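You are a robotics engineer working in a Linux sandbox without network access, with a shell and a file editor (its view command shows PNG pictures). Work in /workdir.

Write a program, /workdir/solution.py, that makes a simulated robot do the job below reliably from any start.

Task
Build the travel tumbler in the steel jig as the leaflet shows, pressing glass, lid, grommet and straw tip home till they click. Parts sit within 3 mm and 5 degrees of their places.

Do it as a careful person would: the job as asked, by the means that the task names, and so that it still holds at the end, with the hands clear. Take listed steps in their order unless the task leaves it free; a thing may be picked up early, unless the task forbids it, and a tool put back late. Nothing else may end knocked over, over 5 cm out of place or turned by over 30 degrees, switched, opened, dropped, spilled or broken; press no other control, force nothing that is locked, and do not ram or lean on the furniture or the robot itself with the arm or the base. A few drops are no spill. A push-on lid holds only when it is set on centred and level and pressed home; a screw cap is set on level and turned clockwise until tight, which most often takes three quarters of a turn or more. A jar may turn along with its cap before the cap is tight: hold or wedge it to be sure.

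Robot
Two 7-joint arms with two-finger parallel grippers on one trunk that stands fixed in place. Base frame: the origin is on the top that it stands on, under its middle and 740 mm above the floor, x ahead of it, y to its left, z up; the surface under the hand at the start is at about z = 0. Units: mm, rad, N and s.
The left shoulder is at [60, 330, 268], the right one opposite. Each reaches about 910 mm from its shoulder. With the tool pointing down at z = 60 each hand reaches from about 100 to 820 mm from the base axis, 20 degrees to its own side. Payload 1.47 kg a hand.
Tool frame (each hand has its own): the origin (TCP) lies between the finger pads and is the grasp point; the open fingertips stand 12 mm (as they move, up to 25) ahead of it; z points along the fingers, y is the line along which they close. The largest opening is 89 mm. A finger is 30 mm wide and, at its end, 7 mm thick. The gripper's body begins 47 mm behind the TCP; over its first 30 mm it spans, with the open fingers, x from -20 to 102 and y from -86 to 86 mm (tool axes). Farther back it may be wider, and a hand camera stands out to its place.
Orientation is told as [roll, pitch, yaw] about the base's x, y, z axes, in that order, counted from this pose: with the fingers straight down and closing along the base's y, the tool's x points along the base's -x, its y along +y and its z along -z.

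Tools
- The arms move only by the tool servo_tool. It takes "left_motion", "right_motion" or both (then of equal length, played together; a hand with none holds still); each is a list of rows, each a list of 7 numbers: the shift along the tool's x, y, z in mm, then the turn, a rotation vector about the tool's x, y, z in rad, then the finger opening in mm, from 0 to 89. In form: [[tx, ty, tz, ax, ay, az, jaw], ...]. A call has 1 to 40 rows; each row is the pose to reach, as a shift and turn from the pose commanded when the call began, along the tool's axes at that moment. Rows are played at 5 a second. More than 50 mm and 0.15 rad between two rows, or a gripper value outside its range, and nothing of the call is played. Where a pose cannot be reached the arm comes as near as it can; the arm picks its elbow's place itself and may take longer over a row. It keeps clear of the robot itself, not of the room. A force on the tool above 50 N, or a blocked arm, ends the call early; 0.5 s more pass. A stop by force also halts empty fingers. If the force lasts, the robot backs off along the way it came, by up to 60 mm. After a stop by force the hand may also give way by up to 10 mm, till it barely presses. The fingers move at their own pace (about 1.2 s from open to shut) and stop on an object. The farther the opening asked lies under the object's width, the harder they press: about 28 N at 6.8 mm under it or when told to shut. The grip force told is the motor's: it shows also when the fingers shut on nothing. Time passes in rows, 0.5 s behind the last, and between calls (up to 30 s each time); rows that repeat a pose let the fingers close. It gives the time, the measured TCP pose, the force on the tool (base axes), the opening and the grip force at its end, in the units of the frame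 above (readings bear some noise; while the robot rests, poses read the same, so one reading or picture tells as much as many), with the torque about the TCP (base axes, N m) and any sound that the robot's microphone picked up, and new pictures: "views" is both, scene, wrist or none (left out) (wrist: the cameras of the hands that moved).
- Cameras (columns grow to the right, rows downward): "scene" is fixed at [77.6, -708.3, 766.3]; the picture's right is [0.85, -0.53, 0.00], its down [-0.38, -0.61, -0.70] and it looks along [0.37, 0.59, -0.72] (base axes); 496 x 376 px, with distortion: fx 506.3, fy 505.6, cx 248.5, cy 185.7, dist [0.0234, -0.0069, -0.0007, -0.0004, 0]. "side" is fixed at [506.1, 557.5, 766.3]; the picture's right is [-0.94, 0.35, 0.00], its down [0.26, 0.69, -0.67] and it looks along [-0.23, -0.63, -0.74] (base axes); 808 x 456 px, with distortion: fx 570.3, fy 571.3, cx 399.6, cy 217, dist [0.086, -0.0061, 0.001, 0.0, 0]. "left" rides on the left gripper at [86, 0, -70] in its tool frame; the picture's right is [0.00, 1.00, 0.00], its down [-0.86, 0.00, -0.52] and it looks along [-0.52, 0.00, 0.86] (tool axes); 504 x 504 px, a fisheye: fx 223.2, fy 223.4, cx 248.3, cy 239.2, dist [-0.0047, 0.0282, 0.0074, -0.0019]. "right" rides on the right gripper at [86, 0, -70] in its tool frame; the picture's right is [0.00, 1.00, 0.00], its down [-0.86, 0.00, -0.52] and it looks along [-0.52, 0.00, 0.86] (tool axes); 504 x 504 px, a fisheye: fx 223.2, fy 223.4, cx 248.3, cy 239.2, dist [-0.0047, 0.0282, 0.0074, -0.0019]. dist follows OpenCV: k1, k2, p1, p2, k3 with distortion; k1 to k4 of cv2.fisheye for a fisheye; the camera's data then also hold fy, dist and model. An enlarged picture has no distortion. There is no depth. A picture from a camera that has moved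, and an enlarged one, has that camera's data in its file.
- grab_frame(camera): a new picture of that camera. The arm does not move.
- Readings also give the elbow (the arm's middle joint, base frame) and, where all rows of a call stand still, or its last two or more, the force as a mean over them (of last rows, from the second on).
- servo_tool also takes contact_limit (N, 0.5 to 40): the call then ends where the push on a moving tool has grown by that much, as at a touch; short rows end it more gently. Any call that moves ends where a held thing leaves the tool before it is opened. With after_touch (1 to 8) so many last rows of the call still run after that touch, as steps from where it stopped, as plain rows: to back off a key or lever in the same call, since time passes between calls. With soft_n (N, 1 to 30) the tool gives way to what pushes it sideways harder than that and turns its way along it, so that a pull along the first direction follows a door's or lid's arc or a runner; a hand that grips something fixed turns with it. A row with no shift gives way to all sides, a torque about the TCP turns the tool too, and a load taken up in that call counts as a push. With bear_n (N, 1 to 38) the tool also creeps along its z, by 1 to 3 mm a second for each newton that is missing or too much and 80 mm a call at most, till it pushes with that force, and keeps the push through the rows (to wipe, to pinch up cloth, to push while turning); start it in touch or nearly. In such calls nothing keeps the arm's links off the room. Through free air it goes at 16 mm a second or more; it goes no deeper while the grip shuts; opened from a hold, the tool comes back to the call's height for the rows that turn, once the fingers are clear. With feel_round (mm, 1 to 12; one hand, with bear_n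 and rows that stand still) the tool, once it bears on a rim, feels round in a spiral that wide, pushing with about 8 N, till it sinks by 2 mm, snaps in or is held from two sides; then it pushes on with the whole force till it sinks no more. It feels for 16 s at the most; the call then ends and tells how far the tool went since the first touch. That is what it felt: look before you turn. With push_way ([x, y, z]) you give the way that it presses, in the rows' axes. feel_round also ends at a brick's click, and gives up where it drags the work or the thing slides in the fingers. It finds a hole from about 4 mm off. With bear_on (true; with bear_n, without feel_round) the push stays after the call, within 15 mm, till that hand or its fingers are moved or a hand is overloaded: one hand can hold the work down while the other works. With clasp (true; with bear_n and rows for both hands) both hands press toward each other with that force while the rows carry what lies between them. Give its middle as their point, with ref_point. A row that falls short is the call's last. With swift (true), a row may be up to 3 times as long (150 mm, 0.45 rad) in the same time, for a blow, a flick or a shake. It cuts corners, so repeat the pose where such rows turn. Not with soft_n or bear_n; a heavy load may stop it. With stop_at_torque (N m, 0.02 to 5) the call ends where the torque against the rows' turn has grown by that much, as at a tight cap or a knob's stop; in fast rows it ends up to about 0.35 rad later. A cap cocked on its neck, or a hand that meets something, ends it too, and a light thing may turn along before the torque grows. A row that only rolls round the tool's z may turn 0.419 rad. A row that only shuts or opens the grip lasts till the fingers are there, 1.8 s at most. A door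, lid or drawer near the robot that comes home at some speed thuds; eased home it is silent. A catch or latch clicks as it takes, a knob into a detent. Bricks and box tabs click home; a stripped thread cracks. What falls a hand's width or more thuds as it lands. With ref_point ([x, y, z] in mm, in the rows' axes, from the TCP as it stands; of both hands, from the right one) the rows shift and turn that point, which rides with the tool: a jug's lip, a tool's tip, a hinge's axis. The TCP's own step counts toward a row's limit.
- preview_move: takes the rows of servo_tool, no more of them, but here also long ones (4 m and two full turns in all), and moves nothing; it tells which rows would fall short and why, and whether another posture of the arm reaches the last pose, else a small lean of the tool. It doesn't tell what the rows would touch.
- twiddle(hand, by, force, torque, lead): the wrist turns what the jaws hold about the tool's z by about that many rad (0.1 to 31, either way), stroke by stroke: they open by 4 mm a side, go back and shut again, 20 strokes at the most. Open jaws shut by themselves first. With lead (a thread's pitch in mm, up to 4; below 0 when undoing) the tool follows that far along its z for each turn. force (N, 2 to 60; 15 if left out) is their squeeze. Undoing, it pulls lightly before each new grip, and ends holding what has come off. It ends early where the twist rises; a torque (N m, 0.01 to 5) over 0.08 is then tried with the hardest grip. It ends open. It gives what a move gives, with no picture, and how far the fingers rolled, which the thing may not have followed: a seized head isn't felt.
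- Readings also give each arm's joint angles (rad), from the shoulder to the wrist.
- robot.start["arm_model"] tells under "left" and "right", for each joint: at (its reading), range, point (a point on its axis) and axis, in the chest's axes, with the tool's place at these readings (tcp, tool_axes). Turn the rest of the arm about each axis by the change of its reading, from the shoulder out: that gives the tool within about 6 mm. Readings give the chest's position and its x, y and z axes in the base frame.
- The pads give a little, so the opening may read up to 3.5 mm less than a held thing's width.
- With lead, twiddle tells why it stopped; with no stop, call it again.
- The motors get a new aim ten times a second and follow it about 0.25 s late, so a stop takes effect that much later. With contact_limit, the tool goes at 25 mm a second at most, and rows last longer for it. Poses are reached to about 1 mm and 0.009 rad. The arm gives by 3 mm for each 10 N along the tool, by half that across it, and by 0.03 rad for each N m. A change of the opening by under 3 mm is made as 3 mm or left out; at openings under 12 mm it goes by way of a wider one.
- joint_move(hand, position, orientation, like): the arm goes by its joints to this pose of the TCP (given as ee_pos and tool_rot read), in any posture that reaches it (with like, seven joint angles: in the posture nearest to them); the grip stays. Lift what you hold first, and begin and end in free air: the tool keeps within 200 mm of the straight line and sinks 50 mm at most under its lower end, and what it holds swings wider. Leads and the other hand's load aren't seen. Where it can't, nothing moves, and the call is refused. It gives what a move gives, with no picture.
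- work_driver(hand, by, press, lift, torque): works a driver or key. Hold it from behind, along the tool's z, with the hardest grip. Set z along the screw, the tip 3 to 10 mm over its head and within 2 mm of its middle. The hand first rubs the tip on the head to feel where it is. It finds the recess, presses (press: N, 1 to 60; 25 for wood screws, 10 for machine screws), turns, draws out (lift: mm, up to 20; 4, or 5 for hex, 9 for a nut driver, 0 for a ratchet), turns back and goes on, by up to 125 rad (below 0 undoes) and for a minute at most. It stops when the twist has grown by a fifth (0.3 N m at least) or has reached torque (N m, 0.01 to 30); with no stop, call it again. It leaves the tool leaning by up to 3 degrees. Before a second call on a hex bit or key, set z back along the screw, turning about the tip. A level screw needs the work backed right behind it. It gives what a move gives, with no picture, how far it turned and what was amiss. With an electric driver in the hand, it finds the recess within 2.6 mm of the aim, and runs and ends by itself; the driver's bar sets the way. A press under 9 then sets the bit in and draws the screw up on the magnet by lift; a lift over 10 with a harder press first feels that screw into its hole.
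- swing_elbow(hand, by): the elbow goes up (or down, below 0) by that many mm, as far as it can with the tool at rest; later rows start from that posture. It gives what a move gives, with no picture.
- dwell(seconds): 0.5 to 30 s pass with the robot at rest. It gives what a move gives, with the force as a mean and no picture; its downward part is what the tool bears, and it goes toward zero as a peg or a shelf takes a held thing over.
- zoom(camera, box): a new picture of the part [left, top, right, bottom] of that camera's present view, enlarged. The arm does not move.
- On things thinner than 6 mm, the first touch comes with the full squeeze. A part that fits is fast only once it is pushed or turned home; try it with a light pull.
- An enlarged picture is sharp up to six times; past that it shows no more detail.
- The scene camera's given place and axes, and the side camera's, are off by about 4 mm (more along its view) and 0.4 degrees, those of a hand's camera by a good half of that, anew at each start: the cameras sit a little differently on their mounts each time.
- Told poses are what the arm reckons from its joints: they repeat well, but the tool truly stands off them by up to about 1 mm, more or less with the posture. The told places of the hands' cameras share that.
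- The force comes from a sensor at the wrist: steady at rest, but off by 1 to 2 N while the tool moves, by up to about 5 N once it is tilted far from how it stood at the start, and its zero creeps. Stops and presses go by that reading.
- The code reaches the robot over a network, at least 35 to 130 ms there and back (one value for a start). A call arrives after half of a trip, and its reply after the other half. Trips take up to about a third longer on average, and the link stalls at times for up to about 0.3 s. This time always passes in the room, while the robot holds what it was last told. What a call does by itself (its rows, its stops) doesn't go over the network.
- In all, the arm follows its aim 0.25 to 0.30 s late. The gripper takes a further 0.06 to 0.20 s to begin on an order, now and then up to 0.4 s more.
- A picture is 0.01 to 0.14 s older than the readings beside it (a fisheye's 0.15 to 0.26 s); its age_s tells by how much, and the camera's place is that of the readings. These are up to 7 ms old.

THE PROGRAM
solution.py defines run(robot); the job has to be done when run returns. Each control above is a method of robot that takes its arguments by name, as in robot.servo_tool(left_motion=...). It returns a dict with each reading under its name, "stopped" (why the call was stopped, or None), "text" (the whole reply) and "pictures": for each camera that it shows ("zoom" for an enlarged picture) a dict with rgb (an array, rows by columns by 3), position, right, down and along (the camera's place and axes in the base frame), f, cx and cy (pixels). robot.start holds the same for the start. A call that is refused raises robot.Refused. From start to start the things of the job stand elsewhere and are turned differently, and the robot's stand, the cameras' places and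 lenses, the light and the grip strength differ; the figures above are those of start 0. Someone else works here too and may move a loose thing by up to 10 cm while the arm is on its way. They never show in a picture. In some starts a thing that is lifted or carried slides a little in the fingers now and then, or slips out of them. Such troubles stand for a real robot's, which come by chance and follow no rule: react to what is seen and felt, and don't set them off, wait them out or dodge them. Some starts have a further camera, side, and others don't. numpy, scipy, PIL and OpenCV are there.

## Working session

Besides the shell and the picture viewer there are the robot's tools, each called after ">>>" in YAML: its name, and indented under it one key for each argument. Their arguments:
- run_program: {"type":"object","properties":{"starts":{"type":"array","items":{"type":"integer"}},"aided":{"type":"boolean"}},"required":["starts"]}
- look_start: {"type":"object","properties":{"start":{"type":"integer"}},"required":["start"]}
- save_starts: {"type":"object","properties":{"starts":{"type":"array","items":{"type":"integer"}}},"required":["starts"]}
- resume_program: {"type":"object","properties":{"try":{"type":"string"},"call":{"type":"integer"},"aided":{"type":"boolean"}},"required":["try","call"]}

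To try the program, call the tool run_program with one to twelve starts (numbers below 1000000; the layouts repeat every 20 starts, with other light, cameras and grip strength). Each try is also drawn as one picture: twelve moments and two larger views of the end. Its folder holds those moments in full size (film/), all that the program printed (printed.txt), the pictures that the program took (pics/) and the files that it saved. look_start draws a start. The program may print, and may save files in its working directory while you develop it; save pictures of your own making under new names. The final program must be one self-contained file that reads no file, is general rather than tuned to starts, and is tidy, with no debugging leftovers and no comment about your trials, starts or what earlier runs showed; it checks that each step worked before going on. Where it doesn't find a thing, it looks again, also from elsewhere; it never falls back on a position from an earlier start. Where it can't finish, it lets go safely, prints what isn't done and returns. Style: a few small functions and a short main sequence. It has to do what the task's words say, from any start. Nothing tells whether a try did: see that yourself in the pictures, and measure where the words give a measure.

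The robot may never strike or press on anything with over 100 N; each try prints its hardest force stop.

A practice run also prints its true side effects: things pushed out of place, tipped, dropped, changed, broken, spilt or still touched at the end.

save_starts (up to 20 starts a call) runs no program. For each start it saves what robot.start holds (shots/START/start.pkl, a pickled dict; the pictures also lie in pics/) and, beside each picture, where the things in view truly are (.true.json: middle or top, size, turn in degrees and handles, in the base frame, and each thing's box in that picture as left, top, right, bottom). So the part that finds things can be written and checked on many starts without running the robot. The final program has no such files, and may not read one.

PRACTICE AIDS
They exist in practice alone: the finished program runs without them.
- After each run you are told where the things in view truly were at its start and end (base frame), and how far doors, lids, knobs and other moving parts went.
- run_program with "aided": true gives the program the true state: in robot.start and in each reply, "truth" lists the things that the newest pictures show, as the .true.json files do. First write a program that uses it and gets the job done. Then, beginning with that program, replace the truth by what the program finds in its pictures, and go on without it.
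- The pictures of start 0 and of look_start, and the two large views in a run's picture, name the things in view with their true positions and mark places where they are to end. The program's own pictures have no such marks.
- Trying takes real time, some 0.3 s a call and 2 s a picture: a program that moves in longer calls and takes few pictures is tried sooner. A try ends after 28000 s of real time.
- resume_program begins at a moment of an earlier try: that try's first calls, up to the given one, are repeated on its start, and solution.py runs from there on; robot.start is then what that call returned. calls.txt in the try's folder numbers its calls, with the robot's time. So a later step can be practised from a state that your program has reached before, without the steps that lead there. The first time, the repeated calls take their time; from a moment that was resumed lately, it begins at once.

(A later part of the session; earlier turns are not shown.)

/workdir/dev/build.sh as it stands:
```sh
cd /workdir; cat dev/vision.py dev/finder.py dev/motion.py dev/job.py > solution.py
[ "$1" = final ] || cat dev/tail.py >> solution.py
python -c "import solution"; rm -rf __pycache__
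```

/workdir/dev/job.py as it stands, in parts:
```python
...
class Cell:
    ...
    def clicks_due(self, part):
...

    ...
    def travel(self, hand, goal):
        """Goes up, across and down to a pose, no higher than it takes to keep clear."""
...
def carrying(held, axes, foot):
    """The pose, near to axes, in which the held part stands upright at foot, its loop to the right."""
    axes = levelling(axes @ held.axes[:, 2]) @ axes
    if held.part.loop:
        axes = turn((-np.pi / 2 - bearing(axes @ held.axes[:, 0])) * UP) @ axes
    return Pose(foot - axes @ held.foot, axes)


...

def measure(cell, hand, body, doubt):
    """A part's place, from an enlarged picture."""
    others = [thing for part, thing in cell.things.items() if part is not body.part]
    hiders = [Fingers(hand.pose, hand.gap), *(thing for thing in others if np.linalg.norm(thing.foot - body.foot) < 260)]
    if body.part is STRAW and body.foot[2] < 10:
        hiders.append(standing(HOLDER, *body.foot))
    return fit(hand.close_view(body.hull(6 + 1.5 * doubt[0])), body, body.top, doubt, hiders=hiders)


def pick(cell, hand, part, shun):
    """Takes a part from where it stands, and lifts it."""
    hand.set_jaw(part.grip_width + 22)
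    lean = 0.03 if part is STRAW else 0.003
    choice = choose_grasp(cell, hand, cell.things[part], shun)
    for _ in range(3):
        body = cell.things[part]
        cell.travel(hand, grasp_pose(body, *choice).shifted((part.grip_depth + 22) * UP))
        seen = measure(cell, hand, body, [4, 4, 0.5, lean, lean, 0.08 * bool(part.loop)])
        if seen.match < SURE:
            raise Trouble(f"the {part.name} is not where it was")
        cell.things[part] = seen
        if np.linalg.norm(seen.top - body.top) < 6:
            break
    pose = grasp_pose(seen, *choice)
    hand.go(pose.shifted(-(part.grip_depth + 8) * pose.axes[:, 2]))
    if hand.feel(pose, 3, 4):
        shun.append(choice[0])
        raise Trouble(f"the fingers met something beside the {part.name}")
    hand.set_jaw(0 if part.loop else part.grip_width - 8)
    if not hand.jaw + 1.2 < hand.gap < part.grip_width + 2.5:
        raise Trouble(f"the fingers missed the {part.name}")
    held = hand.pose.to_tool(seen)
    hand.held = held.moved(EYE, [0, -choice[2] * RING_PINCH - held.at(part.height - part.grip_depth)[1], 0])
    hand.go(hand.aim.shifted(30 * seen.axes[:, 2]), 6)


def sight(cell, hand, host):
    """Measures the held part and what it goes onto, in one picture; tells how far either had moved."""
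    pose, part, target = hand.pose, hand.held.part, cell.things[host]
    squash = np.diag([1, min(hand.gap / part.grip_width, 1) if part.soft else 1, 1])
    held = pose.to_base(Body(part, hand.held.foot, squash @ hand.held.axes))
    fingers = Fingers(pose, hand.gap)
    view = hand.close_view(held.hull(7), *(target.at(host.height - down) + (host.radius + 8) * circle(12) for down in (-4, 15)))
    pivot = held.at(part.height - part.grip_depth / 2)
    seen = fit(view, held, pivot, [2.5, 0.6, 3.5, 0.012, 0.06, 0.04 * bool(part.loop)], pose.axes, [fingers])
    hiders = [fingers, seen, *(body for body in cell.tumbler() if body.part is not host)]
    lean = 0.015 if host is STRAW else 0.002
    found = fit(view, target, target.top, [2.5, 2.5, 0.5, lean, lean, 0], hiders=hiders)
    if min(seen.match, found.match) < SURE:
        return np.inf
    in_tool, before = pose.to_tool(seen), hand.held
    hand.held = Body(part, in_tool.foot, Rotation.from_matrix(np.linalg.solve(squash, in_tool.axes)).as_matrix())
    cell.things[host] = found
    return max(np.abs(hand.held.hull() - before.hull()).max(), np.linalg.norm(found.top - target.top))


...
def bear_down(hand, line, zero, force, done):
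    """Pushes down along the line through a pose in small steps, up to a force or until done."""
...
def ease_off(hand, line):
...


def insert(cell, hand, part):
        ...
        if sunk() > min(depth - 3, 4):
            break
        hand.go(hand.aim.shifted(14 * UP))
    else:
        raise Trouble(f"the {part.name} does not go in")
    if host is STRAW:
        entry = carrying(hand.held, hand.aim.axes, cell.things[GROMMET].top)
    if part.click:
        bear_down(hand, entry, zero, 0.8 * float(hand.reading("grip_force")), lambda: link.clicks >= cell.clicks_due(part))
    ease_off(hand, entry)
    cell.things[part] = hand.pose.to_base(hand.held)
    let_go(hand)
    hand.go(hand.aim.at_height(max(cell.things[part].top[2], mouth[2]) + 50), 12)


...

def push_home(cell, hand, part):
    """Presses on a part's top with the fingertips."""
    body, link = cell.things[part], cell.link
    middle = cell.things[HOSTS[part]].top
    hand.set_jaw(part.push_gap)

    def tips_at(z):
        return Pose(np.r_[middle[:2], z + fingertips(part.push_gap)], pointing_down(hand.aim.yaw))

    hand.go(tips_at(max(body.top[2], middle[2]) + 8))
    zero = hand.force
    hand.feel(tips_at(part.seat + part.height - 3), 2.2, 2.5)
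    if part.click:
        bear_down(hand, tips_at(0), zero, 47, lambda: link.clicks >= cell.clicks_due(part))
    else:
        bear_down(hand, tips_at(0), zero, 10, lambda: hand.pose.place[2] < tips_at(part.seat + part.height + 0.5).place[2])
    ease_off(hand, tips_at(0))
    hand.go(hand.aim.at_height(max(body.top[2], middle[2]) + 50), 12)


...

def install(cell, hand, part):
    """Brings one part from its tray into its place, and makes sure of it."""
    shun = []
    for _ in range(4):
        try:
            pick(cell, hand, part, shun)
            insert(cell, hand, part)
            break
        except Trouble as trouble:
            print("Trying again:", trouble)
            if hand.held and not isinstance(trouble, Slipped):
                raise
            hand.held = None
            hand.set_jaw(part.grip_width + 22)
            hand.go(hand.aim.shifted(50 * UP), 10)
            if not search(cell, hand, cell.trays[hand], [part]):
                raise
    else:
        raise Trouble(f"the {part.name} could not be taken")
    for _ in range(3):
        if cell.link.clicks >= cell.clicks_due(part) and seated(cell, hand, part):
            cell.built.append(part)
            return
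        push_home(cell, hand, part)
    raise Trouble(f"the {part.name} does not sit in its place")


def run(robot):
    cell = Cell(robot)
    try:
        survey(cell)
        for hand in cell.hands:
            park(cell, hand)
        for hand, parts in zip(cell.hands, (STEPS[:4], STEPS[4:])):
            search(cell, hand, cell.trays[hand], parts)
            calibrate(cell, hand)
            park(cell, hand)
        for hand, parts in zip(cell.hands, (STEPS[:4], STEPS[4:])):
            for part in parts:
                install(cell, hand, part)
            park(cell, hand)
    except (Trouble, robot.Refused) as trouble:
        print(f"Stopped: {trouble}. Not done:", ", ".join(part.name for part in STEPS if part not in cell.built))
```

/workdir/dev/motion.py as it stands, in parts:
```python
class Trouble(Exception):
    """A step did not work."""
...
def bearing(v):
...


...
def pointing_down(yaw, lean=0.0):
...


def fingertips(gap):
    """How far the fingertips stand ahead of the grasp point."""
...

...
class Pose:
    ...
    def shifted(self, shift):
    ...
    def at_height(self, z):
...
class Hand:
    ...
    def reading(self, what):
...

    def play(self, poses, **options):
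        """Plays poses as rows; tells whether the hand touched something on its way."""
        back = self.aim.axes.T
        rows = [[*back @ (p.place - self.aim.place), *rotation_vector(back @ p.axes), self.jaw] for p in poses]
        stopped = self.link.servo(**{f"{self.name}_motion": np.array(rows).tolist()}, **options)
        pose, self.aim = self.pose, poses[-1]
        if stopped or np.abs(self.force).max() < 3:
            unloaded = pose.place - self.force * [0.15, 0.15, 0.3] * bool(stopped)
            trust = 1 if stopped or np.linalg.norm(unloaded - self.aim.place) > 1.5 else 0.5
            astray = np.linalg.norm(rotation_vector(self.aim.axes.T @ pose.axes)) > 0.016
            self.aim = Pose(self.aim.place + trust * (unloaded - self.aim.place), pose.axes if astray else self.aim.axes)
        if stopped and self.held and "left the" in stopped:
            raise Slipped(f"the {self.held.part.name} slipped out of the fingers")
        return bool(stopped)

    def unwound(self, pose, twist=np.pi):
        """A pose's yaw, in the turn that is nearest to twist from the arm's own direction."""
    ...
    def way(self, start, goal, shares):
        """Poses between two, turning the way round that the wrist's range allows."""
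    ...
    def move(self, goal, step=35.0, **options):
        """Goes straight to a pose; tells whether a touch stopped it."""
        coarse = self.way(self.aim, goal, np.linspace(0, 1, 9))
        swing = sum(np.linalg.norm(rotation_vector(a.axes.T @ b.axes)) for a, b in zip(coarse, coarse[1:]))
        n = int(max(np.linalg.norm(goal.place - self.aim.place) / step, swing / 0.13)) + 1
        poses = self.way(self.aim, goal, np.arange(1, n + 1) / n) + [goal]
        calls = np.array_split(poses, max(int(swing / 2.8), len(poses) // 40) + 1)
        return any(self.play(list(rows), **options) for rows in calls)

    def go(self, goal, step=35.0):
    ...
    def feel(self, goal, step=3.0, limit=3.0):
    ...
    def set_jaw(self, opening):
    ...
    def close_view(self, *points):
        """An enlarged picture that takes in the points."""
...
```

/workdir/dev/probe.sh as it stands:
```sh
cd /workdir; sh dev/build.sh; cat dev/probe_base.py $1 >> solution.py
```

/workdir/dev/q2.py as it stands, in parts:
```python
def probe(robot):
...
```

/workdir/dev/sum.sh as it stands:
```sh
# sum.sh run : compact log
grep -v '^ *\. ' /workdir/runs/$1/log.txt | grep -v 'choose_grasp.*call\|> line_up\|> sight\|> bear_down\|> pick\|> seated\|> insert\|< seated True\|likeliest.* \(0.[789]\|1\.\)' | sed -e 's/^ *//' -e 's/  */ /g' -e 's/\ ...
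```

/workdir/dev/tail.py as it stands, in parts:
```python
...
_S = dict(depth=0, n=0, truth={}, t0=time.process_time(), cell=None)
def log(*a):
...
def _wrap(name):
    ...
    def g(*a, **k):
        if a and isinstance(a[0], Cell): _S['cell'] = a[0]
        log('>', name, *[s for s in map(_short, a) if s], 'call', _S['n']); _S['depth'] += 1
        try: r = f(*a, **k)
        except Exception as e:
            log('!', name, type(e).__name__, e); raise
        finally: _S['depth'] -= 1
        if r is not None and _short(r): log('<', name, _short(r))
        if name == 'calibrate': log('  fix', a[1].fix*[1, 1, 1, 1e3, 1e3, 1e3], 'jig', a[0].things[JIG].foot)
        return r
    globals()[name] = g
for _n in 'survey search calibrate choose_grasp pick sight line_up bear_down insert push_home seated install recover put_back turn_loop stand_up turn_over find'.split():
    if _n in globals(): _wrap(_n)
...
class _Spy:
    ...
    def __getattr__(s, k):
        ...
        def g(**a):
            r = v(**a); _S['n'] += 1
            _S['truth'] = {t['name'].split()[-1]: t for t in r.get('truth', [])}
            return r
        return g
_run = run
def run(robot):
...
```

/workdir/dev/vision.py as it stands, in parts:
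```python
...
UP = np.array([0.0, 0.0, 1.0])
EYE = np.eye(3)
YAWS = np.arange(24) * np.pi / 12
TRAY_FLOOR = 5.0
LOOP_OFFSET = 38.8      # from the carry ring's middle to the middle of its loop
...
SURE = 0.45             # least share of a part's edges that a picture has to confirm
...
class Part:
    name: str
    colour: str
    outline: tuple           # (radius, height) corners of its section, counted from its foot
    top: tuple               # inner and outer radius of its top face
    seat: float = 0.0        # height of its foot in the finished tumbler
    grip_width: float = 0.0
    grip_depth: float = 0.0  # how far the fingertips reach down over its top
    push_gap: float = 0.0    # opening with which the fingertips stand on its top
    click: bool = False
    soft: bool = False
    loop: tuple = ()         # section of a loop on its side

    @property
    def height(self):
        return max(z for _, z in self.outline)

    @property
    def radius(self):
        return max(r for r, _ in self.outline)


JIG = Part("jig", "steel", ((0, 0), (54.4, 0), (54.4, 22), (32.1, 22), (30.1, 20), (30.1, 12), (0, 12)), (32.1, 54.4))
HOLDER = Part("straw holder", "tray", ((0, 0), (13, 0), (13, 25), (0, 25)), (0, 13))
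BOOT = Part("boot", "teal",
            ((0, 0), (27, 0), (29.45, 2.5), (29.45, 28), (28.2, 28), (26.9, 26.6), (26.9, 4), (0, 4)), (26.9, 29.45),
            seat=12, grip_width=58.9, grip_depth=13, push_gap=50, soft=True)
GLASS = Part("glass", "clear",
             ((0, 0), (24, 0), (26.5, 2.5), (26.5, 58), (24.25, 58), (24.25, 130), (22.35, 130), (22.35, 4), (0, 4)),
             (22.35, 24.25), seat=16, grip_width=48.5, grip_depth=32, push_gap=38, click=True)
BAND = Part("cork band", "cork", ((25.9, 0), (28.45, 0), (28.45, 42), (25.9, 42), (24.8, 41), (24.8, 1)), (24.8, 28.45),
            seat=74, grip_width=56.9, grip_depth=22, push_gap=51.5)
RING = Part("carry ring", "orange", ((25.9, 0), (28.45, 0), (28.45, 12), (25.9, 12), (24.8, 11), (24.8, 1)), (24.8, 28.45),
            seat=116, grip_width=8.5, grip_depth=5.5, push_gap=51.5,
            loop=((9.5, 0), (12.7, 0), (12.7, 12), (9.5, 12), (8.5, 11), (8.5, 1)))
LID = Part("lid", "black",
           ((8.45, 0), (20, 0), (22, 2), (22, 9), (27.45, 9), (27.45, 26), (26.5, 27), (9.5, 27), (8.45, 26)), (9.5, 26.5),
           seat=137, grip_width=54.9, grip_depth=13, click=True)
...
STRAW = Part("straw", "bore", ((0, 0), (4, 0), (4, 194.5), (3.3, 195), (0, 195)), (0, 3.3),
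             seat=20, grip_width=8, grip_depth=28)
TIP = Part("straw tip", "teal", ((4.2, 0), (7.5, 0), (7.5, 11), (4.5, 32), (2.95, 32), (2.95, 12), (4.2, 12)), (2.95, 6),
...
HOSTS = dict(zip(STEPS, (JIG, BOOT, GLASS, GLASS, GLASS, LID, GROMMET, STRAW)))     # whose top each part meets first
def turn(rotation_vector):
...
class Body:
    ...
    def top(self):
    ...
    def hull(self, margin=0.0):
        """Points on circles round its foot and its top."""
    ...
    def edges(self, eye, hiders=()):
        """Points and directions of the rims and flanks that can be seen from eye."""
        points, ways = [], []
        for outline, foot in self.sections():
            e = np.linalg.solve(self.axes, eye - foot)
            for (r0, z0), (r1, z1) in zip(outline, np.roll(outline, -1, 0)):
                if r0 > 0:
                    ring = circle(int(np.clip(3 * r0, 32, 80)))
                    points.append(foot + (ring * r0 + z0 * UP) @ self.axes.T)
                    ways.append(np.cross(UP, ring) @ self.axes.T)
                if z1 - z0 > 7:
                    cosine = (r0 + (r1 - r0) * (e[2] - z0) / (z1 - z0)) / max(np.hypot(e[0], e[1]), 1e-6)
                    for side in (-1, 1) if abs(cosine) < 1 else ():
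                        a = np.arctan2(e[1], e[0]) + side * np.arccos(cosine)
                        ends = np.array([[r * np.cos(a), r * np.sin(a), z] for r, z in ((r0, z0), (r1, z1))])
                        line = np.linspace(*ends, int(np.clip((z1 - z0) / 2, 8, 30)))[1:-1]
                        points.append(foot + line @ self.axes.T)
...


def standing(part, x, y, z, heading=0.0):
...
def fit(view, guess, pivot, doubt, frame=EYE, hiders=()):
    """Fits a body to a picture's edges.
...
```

```bash
cd /workdir; python - <<'E'
v=open('dev/vision.py').read()
def rep(a,b):
    global v
    assert a in v, a
    v=v.replace(a,b)
rep('((0, 0), (54.4, 0), (54.4, 22), (32.1, 22), (30.1, 20), (30.1, 12), (0, 12)), (32.1, 54.4))','((0, 0), (54.6, 0), (54.6, 22), (32.1, 22), (30.1, 20), (30.1, 12), (0, 12)), (32.1, 54.6))')
rep('((0, 0), (27, 0), (29.45, 2.5), (29.45, 28), (28.2, 28), (26.9, 26.6), (26.9, 4), (0, 4)), (26.9, 29.45)','((0, 0), (27, 0), (29.5, 2.9), (29.5, 27.4), (28.1, 28), (26.9, 26.6), (26.9, 4), (0, 4)), (26.9, 29.5)')
rep('(26.5, 2.5), (26.5, 58), (24.25, 58), (24.25, 130), (22.35, 130), (22.35, 4), (0, 4))','(26.5, 2.8), (26.5, 58.6), (24.2, 58.6), (24.2, 130), (22.4, 130), (22.4, 4), (0, 4))')
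rep('((25.9, 0), (28.45, 0), (28.45, 42), (25.9, 42), (24.8, 41), (24.8, 1)), (24.8, 28.45)','((25.8, 0), (28.5, 0.5), (28.5, 41.5), (25.8, 42), (24.8, 41), (24.8, 1)), (24.8, 28.5)')
rep('((25.9, 0), (28.45, 0), (28.45, 12), (25.9, 12), (24.8, 11), (24.8, 1)), (24.8, 28.45)','((25.8, 0), (28.5, 0.5), (28.5, 11.5), (25.8, 12), (24.8, 11), (24.8, 1)), (24.8, 28.5)')
rep('((9.5, 0), (12.7, 0), (12.7, 12), (9.5, 12), (8.5, 11), (8.5, 1))','((9.7, 0), (12.8, 0.3), (12.8, 11.5), (9.7, 12), (8.8, 11), (8.8, 1))')
rep('(22, 9), (27.45, 9), (27.45, 26)','(22, 9), (27.5, 9.4), (27.5, 26)')
rep('''            for (r0, z0), (r1, z1) in zip(outline, np.roll(outline, -1, 0)):
                if r0 > 0:
''','''            for (r, z), (r0, z0), (r1, z1) in zip(np.roll(outline, 1, 0), outline, np.roll(outline, -1, 0)):
                if r0 > 0 and (r0 - r) * (z1 - z0) > (z0 - z) * (r1 - r0):
''')
rep('''np.array([[r * np.cos(a), r * np.sin(a), z] for r, z in ((r0, z0), (r1, z1))])''','''np.array([[r0, r0, z0], [r1, r1, z1]]) * [np.cos(a), np.sin(a), 1]''')
open('dev/vision.py','w').write(v)
E
python dev/t_edges.py 'runs/01[56]_*/fit*.pkl' | sed 's/np.float64//g' | grep 'match\|ring\|boot\|grom'
```

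```text
jig 77 match mean 0.85 min 0.76
boot 33 match mean 0.82 min 0.49
glass 33 match mean 0.88 min 0.75
cork band 15 match mean 0.89 min 0.76
carry ring 13 match mean 0.80 min 0.66
lid 12 match mean 0.88 min 0.83
grommet 15 match mean 0.84 min 0.74
straw 15 match mean 0.87 min 0.52
straw tip 9 match mean 0.91 min 0.83
('boot', 0, (26.9), (26.6)) pts/fit 76 strong 0.98 conf 0.91  dr -0.03 dz 0.01
('boot', 0, (27.0), (0.0)) pts/fit 0 strong 1.00 conf 1.00  dr 0.00 dz 0.00
('boot', 0, (28.1), (28.0)) pts/fit 75 strong 0.84 conf 0.59  dr -0.02 dz 0.04
('boot', 0, (29.5), (2.9)) pts/fit 24 strong 0.99 conf 0.92  dr 0.05 dz 0.05
('boot', 0, (29.5), (27.4)) pts/fit 73 strong 0.99 conf 0.94  dr 0.03 dz -0.01
('carry ring', 0, (24.8), (1.0)) pts/fit 21 strong 0.99 conf 0.94  dr 0.11 dz -0.16
('carry ring', 0, (24.8), (11.0)) pts/fit 52 strong 0.99 conf 0.85  dr 0.06 dz -0.11
('carry ring', 0, (25.8), (0.0)) pts/fit 7 strong 1.00 conf 0.86  dr -0.80 dz 0.74
('carry ring', 0, (25.8), (12.0)) pts/fit 56 strong 0.90 conf 0.71  dr -0.03 dz 0.19
('carry ring', 0, (28.5), (0.5)) pts/fit 31 strong 0.99 conf 0.94  dr 0.02 dz 0.12
('carry ring', 0, (28.5), (11.5)) pts/fit 58 strong 0.85 conf 0.80  dr -0.00 dz 0.01
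('carry ring', 1, (8.8), (1.0)) pts/fit 12 strong 0.96 conf 0.94  dr 0.16 dz -0.15
('carry ring', 1, (8.8), (11.0)) pts/fit 32 strong 1.00 conf 0.75  dr 0.11 dz -0.14
('carry ring', 1, (9.7), (0.0)) pts/fit 8 strong 1.00 conf 0.91  dr -0.69 dz 0.79
('carry ring', 1, (9.7), (12.0)) pts/fit 32 strong 0.87 conf 0.64  dr 0.05 dz 0.08
('carry ring', 1, (12.8), (0.3)) pts/fit 13 strong 0.97 conf 0.92  dr 0.03 dz -0.11
('carry ring', 1, (12.8), (11.5)) pts/fit 37 strong 0.91 conf 0.70  dr 0.14 dz -0.05
('grommet', 0, (4.55), (0.0)) pts/fit 3 strong 0.59 conf 0.37  dr 0.44 dz -2.58
('grommet', 0, (4.55), (17.0)) pts/fit 29 strong 0.96 conf 0.94  dr -0.04 dz 0.10
('grommet', 0, (6.4), (19.0)) pts/fit 29 strong 0.74 conf 0.67  dr -0.04 dz 0.01
('grommet', 0, (7.0), (0.0)) pts/fit 1 strong 1.00 conf 1.00  dr 0.08 dz 0.09
('grommet', 0, (8.2), (1.2)) pts/fit 5 strong 0.89 conf 0.71  dr 0.16 dz 0.54
('grommet', 0, (12.45), (10.0)) pts/fit 16 strong 0.96 conf 0.88  dr -0.01 dz 0.00
('grommet', 0, (12.45), (19.0)) pts/fit 31 strong 0.98 conf 0.86  dr 0.03 dz -0.21
```

```bash
cd /workdir; python - <<'E'
m=open('dev/motion.py').read()
def rep(a,b):
    global m
    assert a in m, a
    m=m.replace(a,b)
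rep('''    def play(self, poses, **options):
        """Plays poses as rows; tells whether the hand touched something on its way."""''','''    @property
    def grips(self):
        return self.gap > 3 and self.reading("grip_force") > 1.2

    def play(self, poses, **options):
        """Plays poses as rows; tells why they were stopped, if they were."""''')
rep('''        return bool(stopped)

''','''        return stopped

''')
rep('''        return any(self.play(list(rows), **options) for rows in calls)
''','''        for rows in calls:
            stopped = self.play(list(rows), **options)
            if stopped:
                return self.move(goal, step, **options) if "left the" in stopped else True
        return False
''')
open('dev/motion.py','w').write(m)
m=open('dev/job.py').read()
rep('if not hand.jaw + 1.2 < hand.gap < part.grip_width + 2.5:','if not hand.grips or hand.gap > part.grip_width + 2.5:')
rep('''[2.5, 0.6, 3.5, 0.012, 0.06, 0.04 * bool(part.loop)]''','''[2.5, 0.6, 3.5, *((0.05, 0.06, 0.04) if part.loop else (0.012, 0.06, 0))]''')
rep('''def measure(cell, hand, body, doubt):
    """A part's place, from an enlarged picture."""
''','''def measure(cell, hand, doubt, *guesses):
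    """A part's place, from an enlarged picture."""
    body = guesses[0]
''')
rep('''    return fit(hand.close_view(body.hull(6 + 1.5 * doubt[0])), body, body.top, doubt, hiders=hiders)
''','''    view = hand.close_view(*(guess.hull(6 + 1.5 * doubt[0]) for guess in guesses))
    return max((fit(view, guess, guess.top, doubt, hiders=hiders) for guess in guesses), key=lambda seen: seen.match)
''')
rep('measure(cell, hand, body, [4, 4, 0.5, lean, lean, 0.08 * bool(part.loop)])','measure(cell, hand, [4, 4, 0.5, lean, lean, 0.08 * bool(part.loop)], body)')
rep('0.8 * float(hand.reading','0.85 * float(hand.reading')
a=m.index('def push_home'); b=m.index('def install')
m=m[:a]+'''def tips_at(spot, yaw, gap):
    return Pose(spot + fingertips(gap) * UP, pointing_down(yaw))


def press(cell, hand, spot, yaw, gap, end, force, done=lambda: False):
    """Brings the fingertips down from above a spot, to a height at most, and presses on what they meet."""
    line = tips_at(spot, yaw, gap)
    hand.set_jaw(gap)
    hand.go(line.shifted(16 * UP))
    hand.go(line.shifted(8 * UP))
    zero = hand.force
    hand.feel(line.at_height(end + fingertips(gap)), 2.2, 2.5)
    bear_down(hand, line, zero, force, lambda: done() or hand.pose.place[2] < end + fingertips(gap) + 0.5)
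    ease_off(hand, line)
    hand.set_jaw(gap and gap + 6)
    hand.go(line.shifted(26 * UP), 12)


def push_home(cell, hand, part, again):
    """Presses a part into its place with the fingertips; a ring or band first flush with the glass, then down along it."""
    body, host, end = cell.things[part], cell.things[HOSTS[part]], part.seat + part.height - 3
    spot = np.r_[host.top[:2], max(body.top[2], host.top[2])]
    if part.click:
        press(cell, hand, spot, hand.aim.yaw, part.push_gap, end, 40, lambda: cell.link.clicks >= cell.clicks_due(part))
    elif host.part is not GLASS or body.top[2] > host.top[2] - 1:
        press(cell, hand, spot, hand.aim.yaw, part.push_gap, end, 6)
    else:
        press(cell, hand, spot + (5.5 + 0.8 * (-1) ** again * (again > 1)) * RIGHT, np.pi, 62, end, 4)


def turn_loop(cell, hand):
    """Turns the carry ring on the glass by closing the fingers round its loop, where that belongs."""
    spot = np.r_[cell.things[GLASS].top[:2], RING.seat + 3] + (LOOP_OFFSET + 5) * RIGHT
    pose = tips_at(spot, np.pi / 2, 26)
    hand.set_jaw(52)
    cell.travel(hand, pose.shifted(35 * UP))
    if not hand.feel(pose, 3, 3):
        hand.set_jaw(26.2)
        hand.set_jaw(52)
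    hand.go(pose.shifted(55 * UP), 12)


def inspect(cell, hand, part):
    """Looks how a part that has been put on sits."""
    last = cell.things[part]
    home = standing(part, *cell.things[HOSTS[part]].top[:2], part.seat, bearing(last.axes[:, 0]))
    doubt = [1, 1, 4, 0.06, 0.06, 0.06] if part.loop else [0.7, 0.7, 2.5, 0.02, 0.02, 0]
    seen = measure(cell, hand, doubt, home, last)
    if seen.match > SURE:
        cell.things[part] = seen
    return seen


def settle(cell, hand, part):
    """Presses and turns a part until it is heard and seen to sit in its place."""
    for again in range(7):
        seen = inspect(cell, hand, part)
        seated = seen.match > SURE and abs(seen.foot[2] - part.seat) < 2.2 and seen.tilt < 0.07
        if not seated or cell.link.clicks < cell.clicks_due(part):
            push_home(cell, hand, part, again)
        elif part.loop and seen.axes[:, 0] @ RIGHT < np.cos(0.04):
            turn_loop(cell, hand)
        else:
            return
    raise Trouble(f"the {part.name} does not sit in its place")


'''+m[b:]
a=m.index('''    for _ in range(3):
        if cell.link.clicks >= cell.clicks_due(part) and seated'''); b=m.index('def run(')
m=m[:a]+'''    settle(cell, hand, part)
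    cell.built.append(part)


'''+m[b:]
m=m.replace("turn((-np.pi / 2 - bearing(axes","turn((bearing(RIGHT) - bearing(axes")
open('dev/job.py','w').write(m)
m=open('dev/vision.py').read()
rep('EYE = np.eye(3)\n','RIGHT = np.array([0.0, -1.0, 0.0])\nEYE = np.eye(3)\n')
m=m.replace('push_gap=51.5','push_gap=40')
rep('seat=20, grip_width=8, grip_depth=28)','seat=20, grip_width=8, grip_depth=28)')
open('dev/vision.py','w').write(m)
m=open('dev/tail.py').read()
rep("push_home seated install","push_home settle install")
rep("        except Exception as e:\n            log('!', name, type(e).__name__, e); raise","        except Exception as e:\n            log('!', name, type(e).__name__, e); raise")
rep("            _S['truth'] = {t['name'].split()[-1]: t for t in r.get('truth', [])}\n","""            _S['truth'] = {t['name'].split()[-1]: t for t in r.get('truth', [])}
            for n, t in _S['truth'].items():
                if t.get('tilt', 0) > 15 and n not in ('towel', 'leaflet'): log('TILTED', n, t['centre'], t['tilt'], t['yaw'])
""")
open('dev/tail.py','w').write(m)
E
sh dev/build.sh
```

```text
(no output)
```

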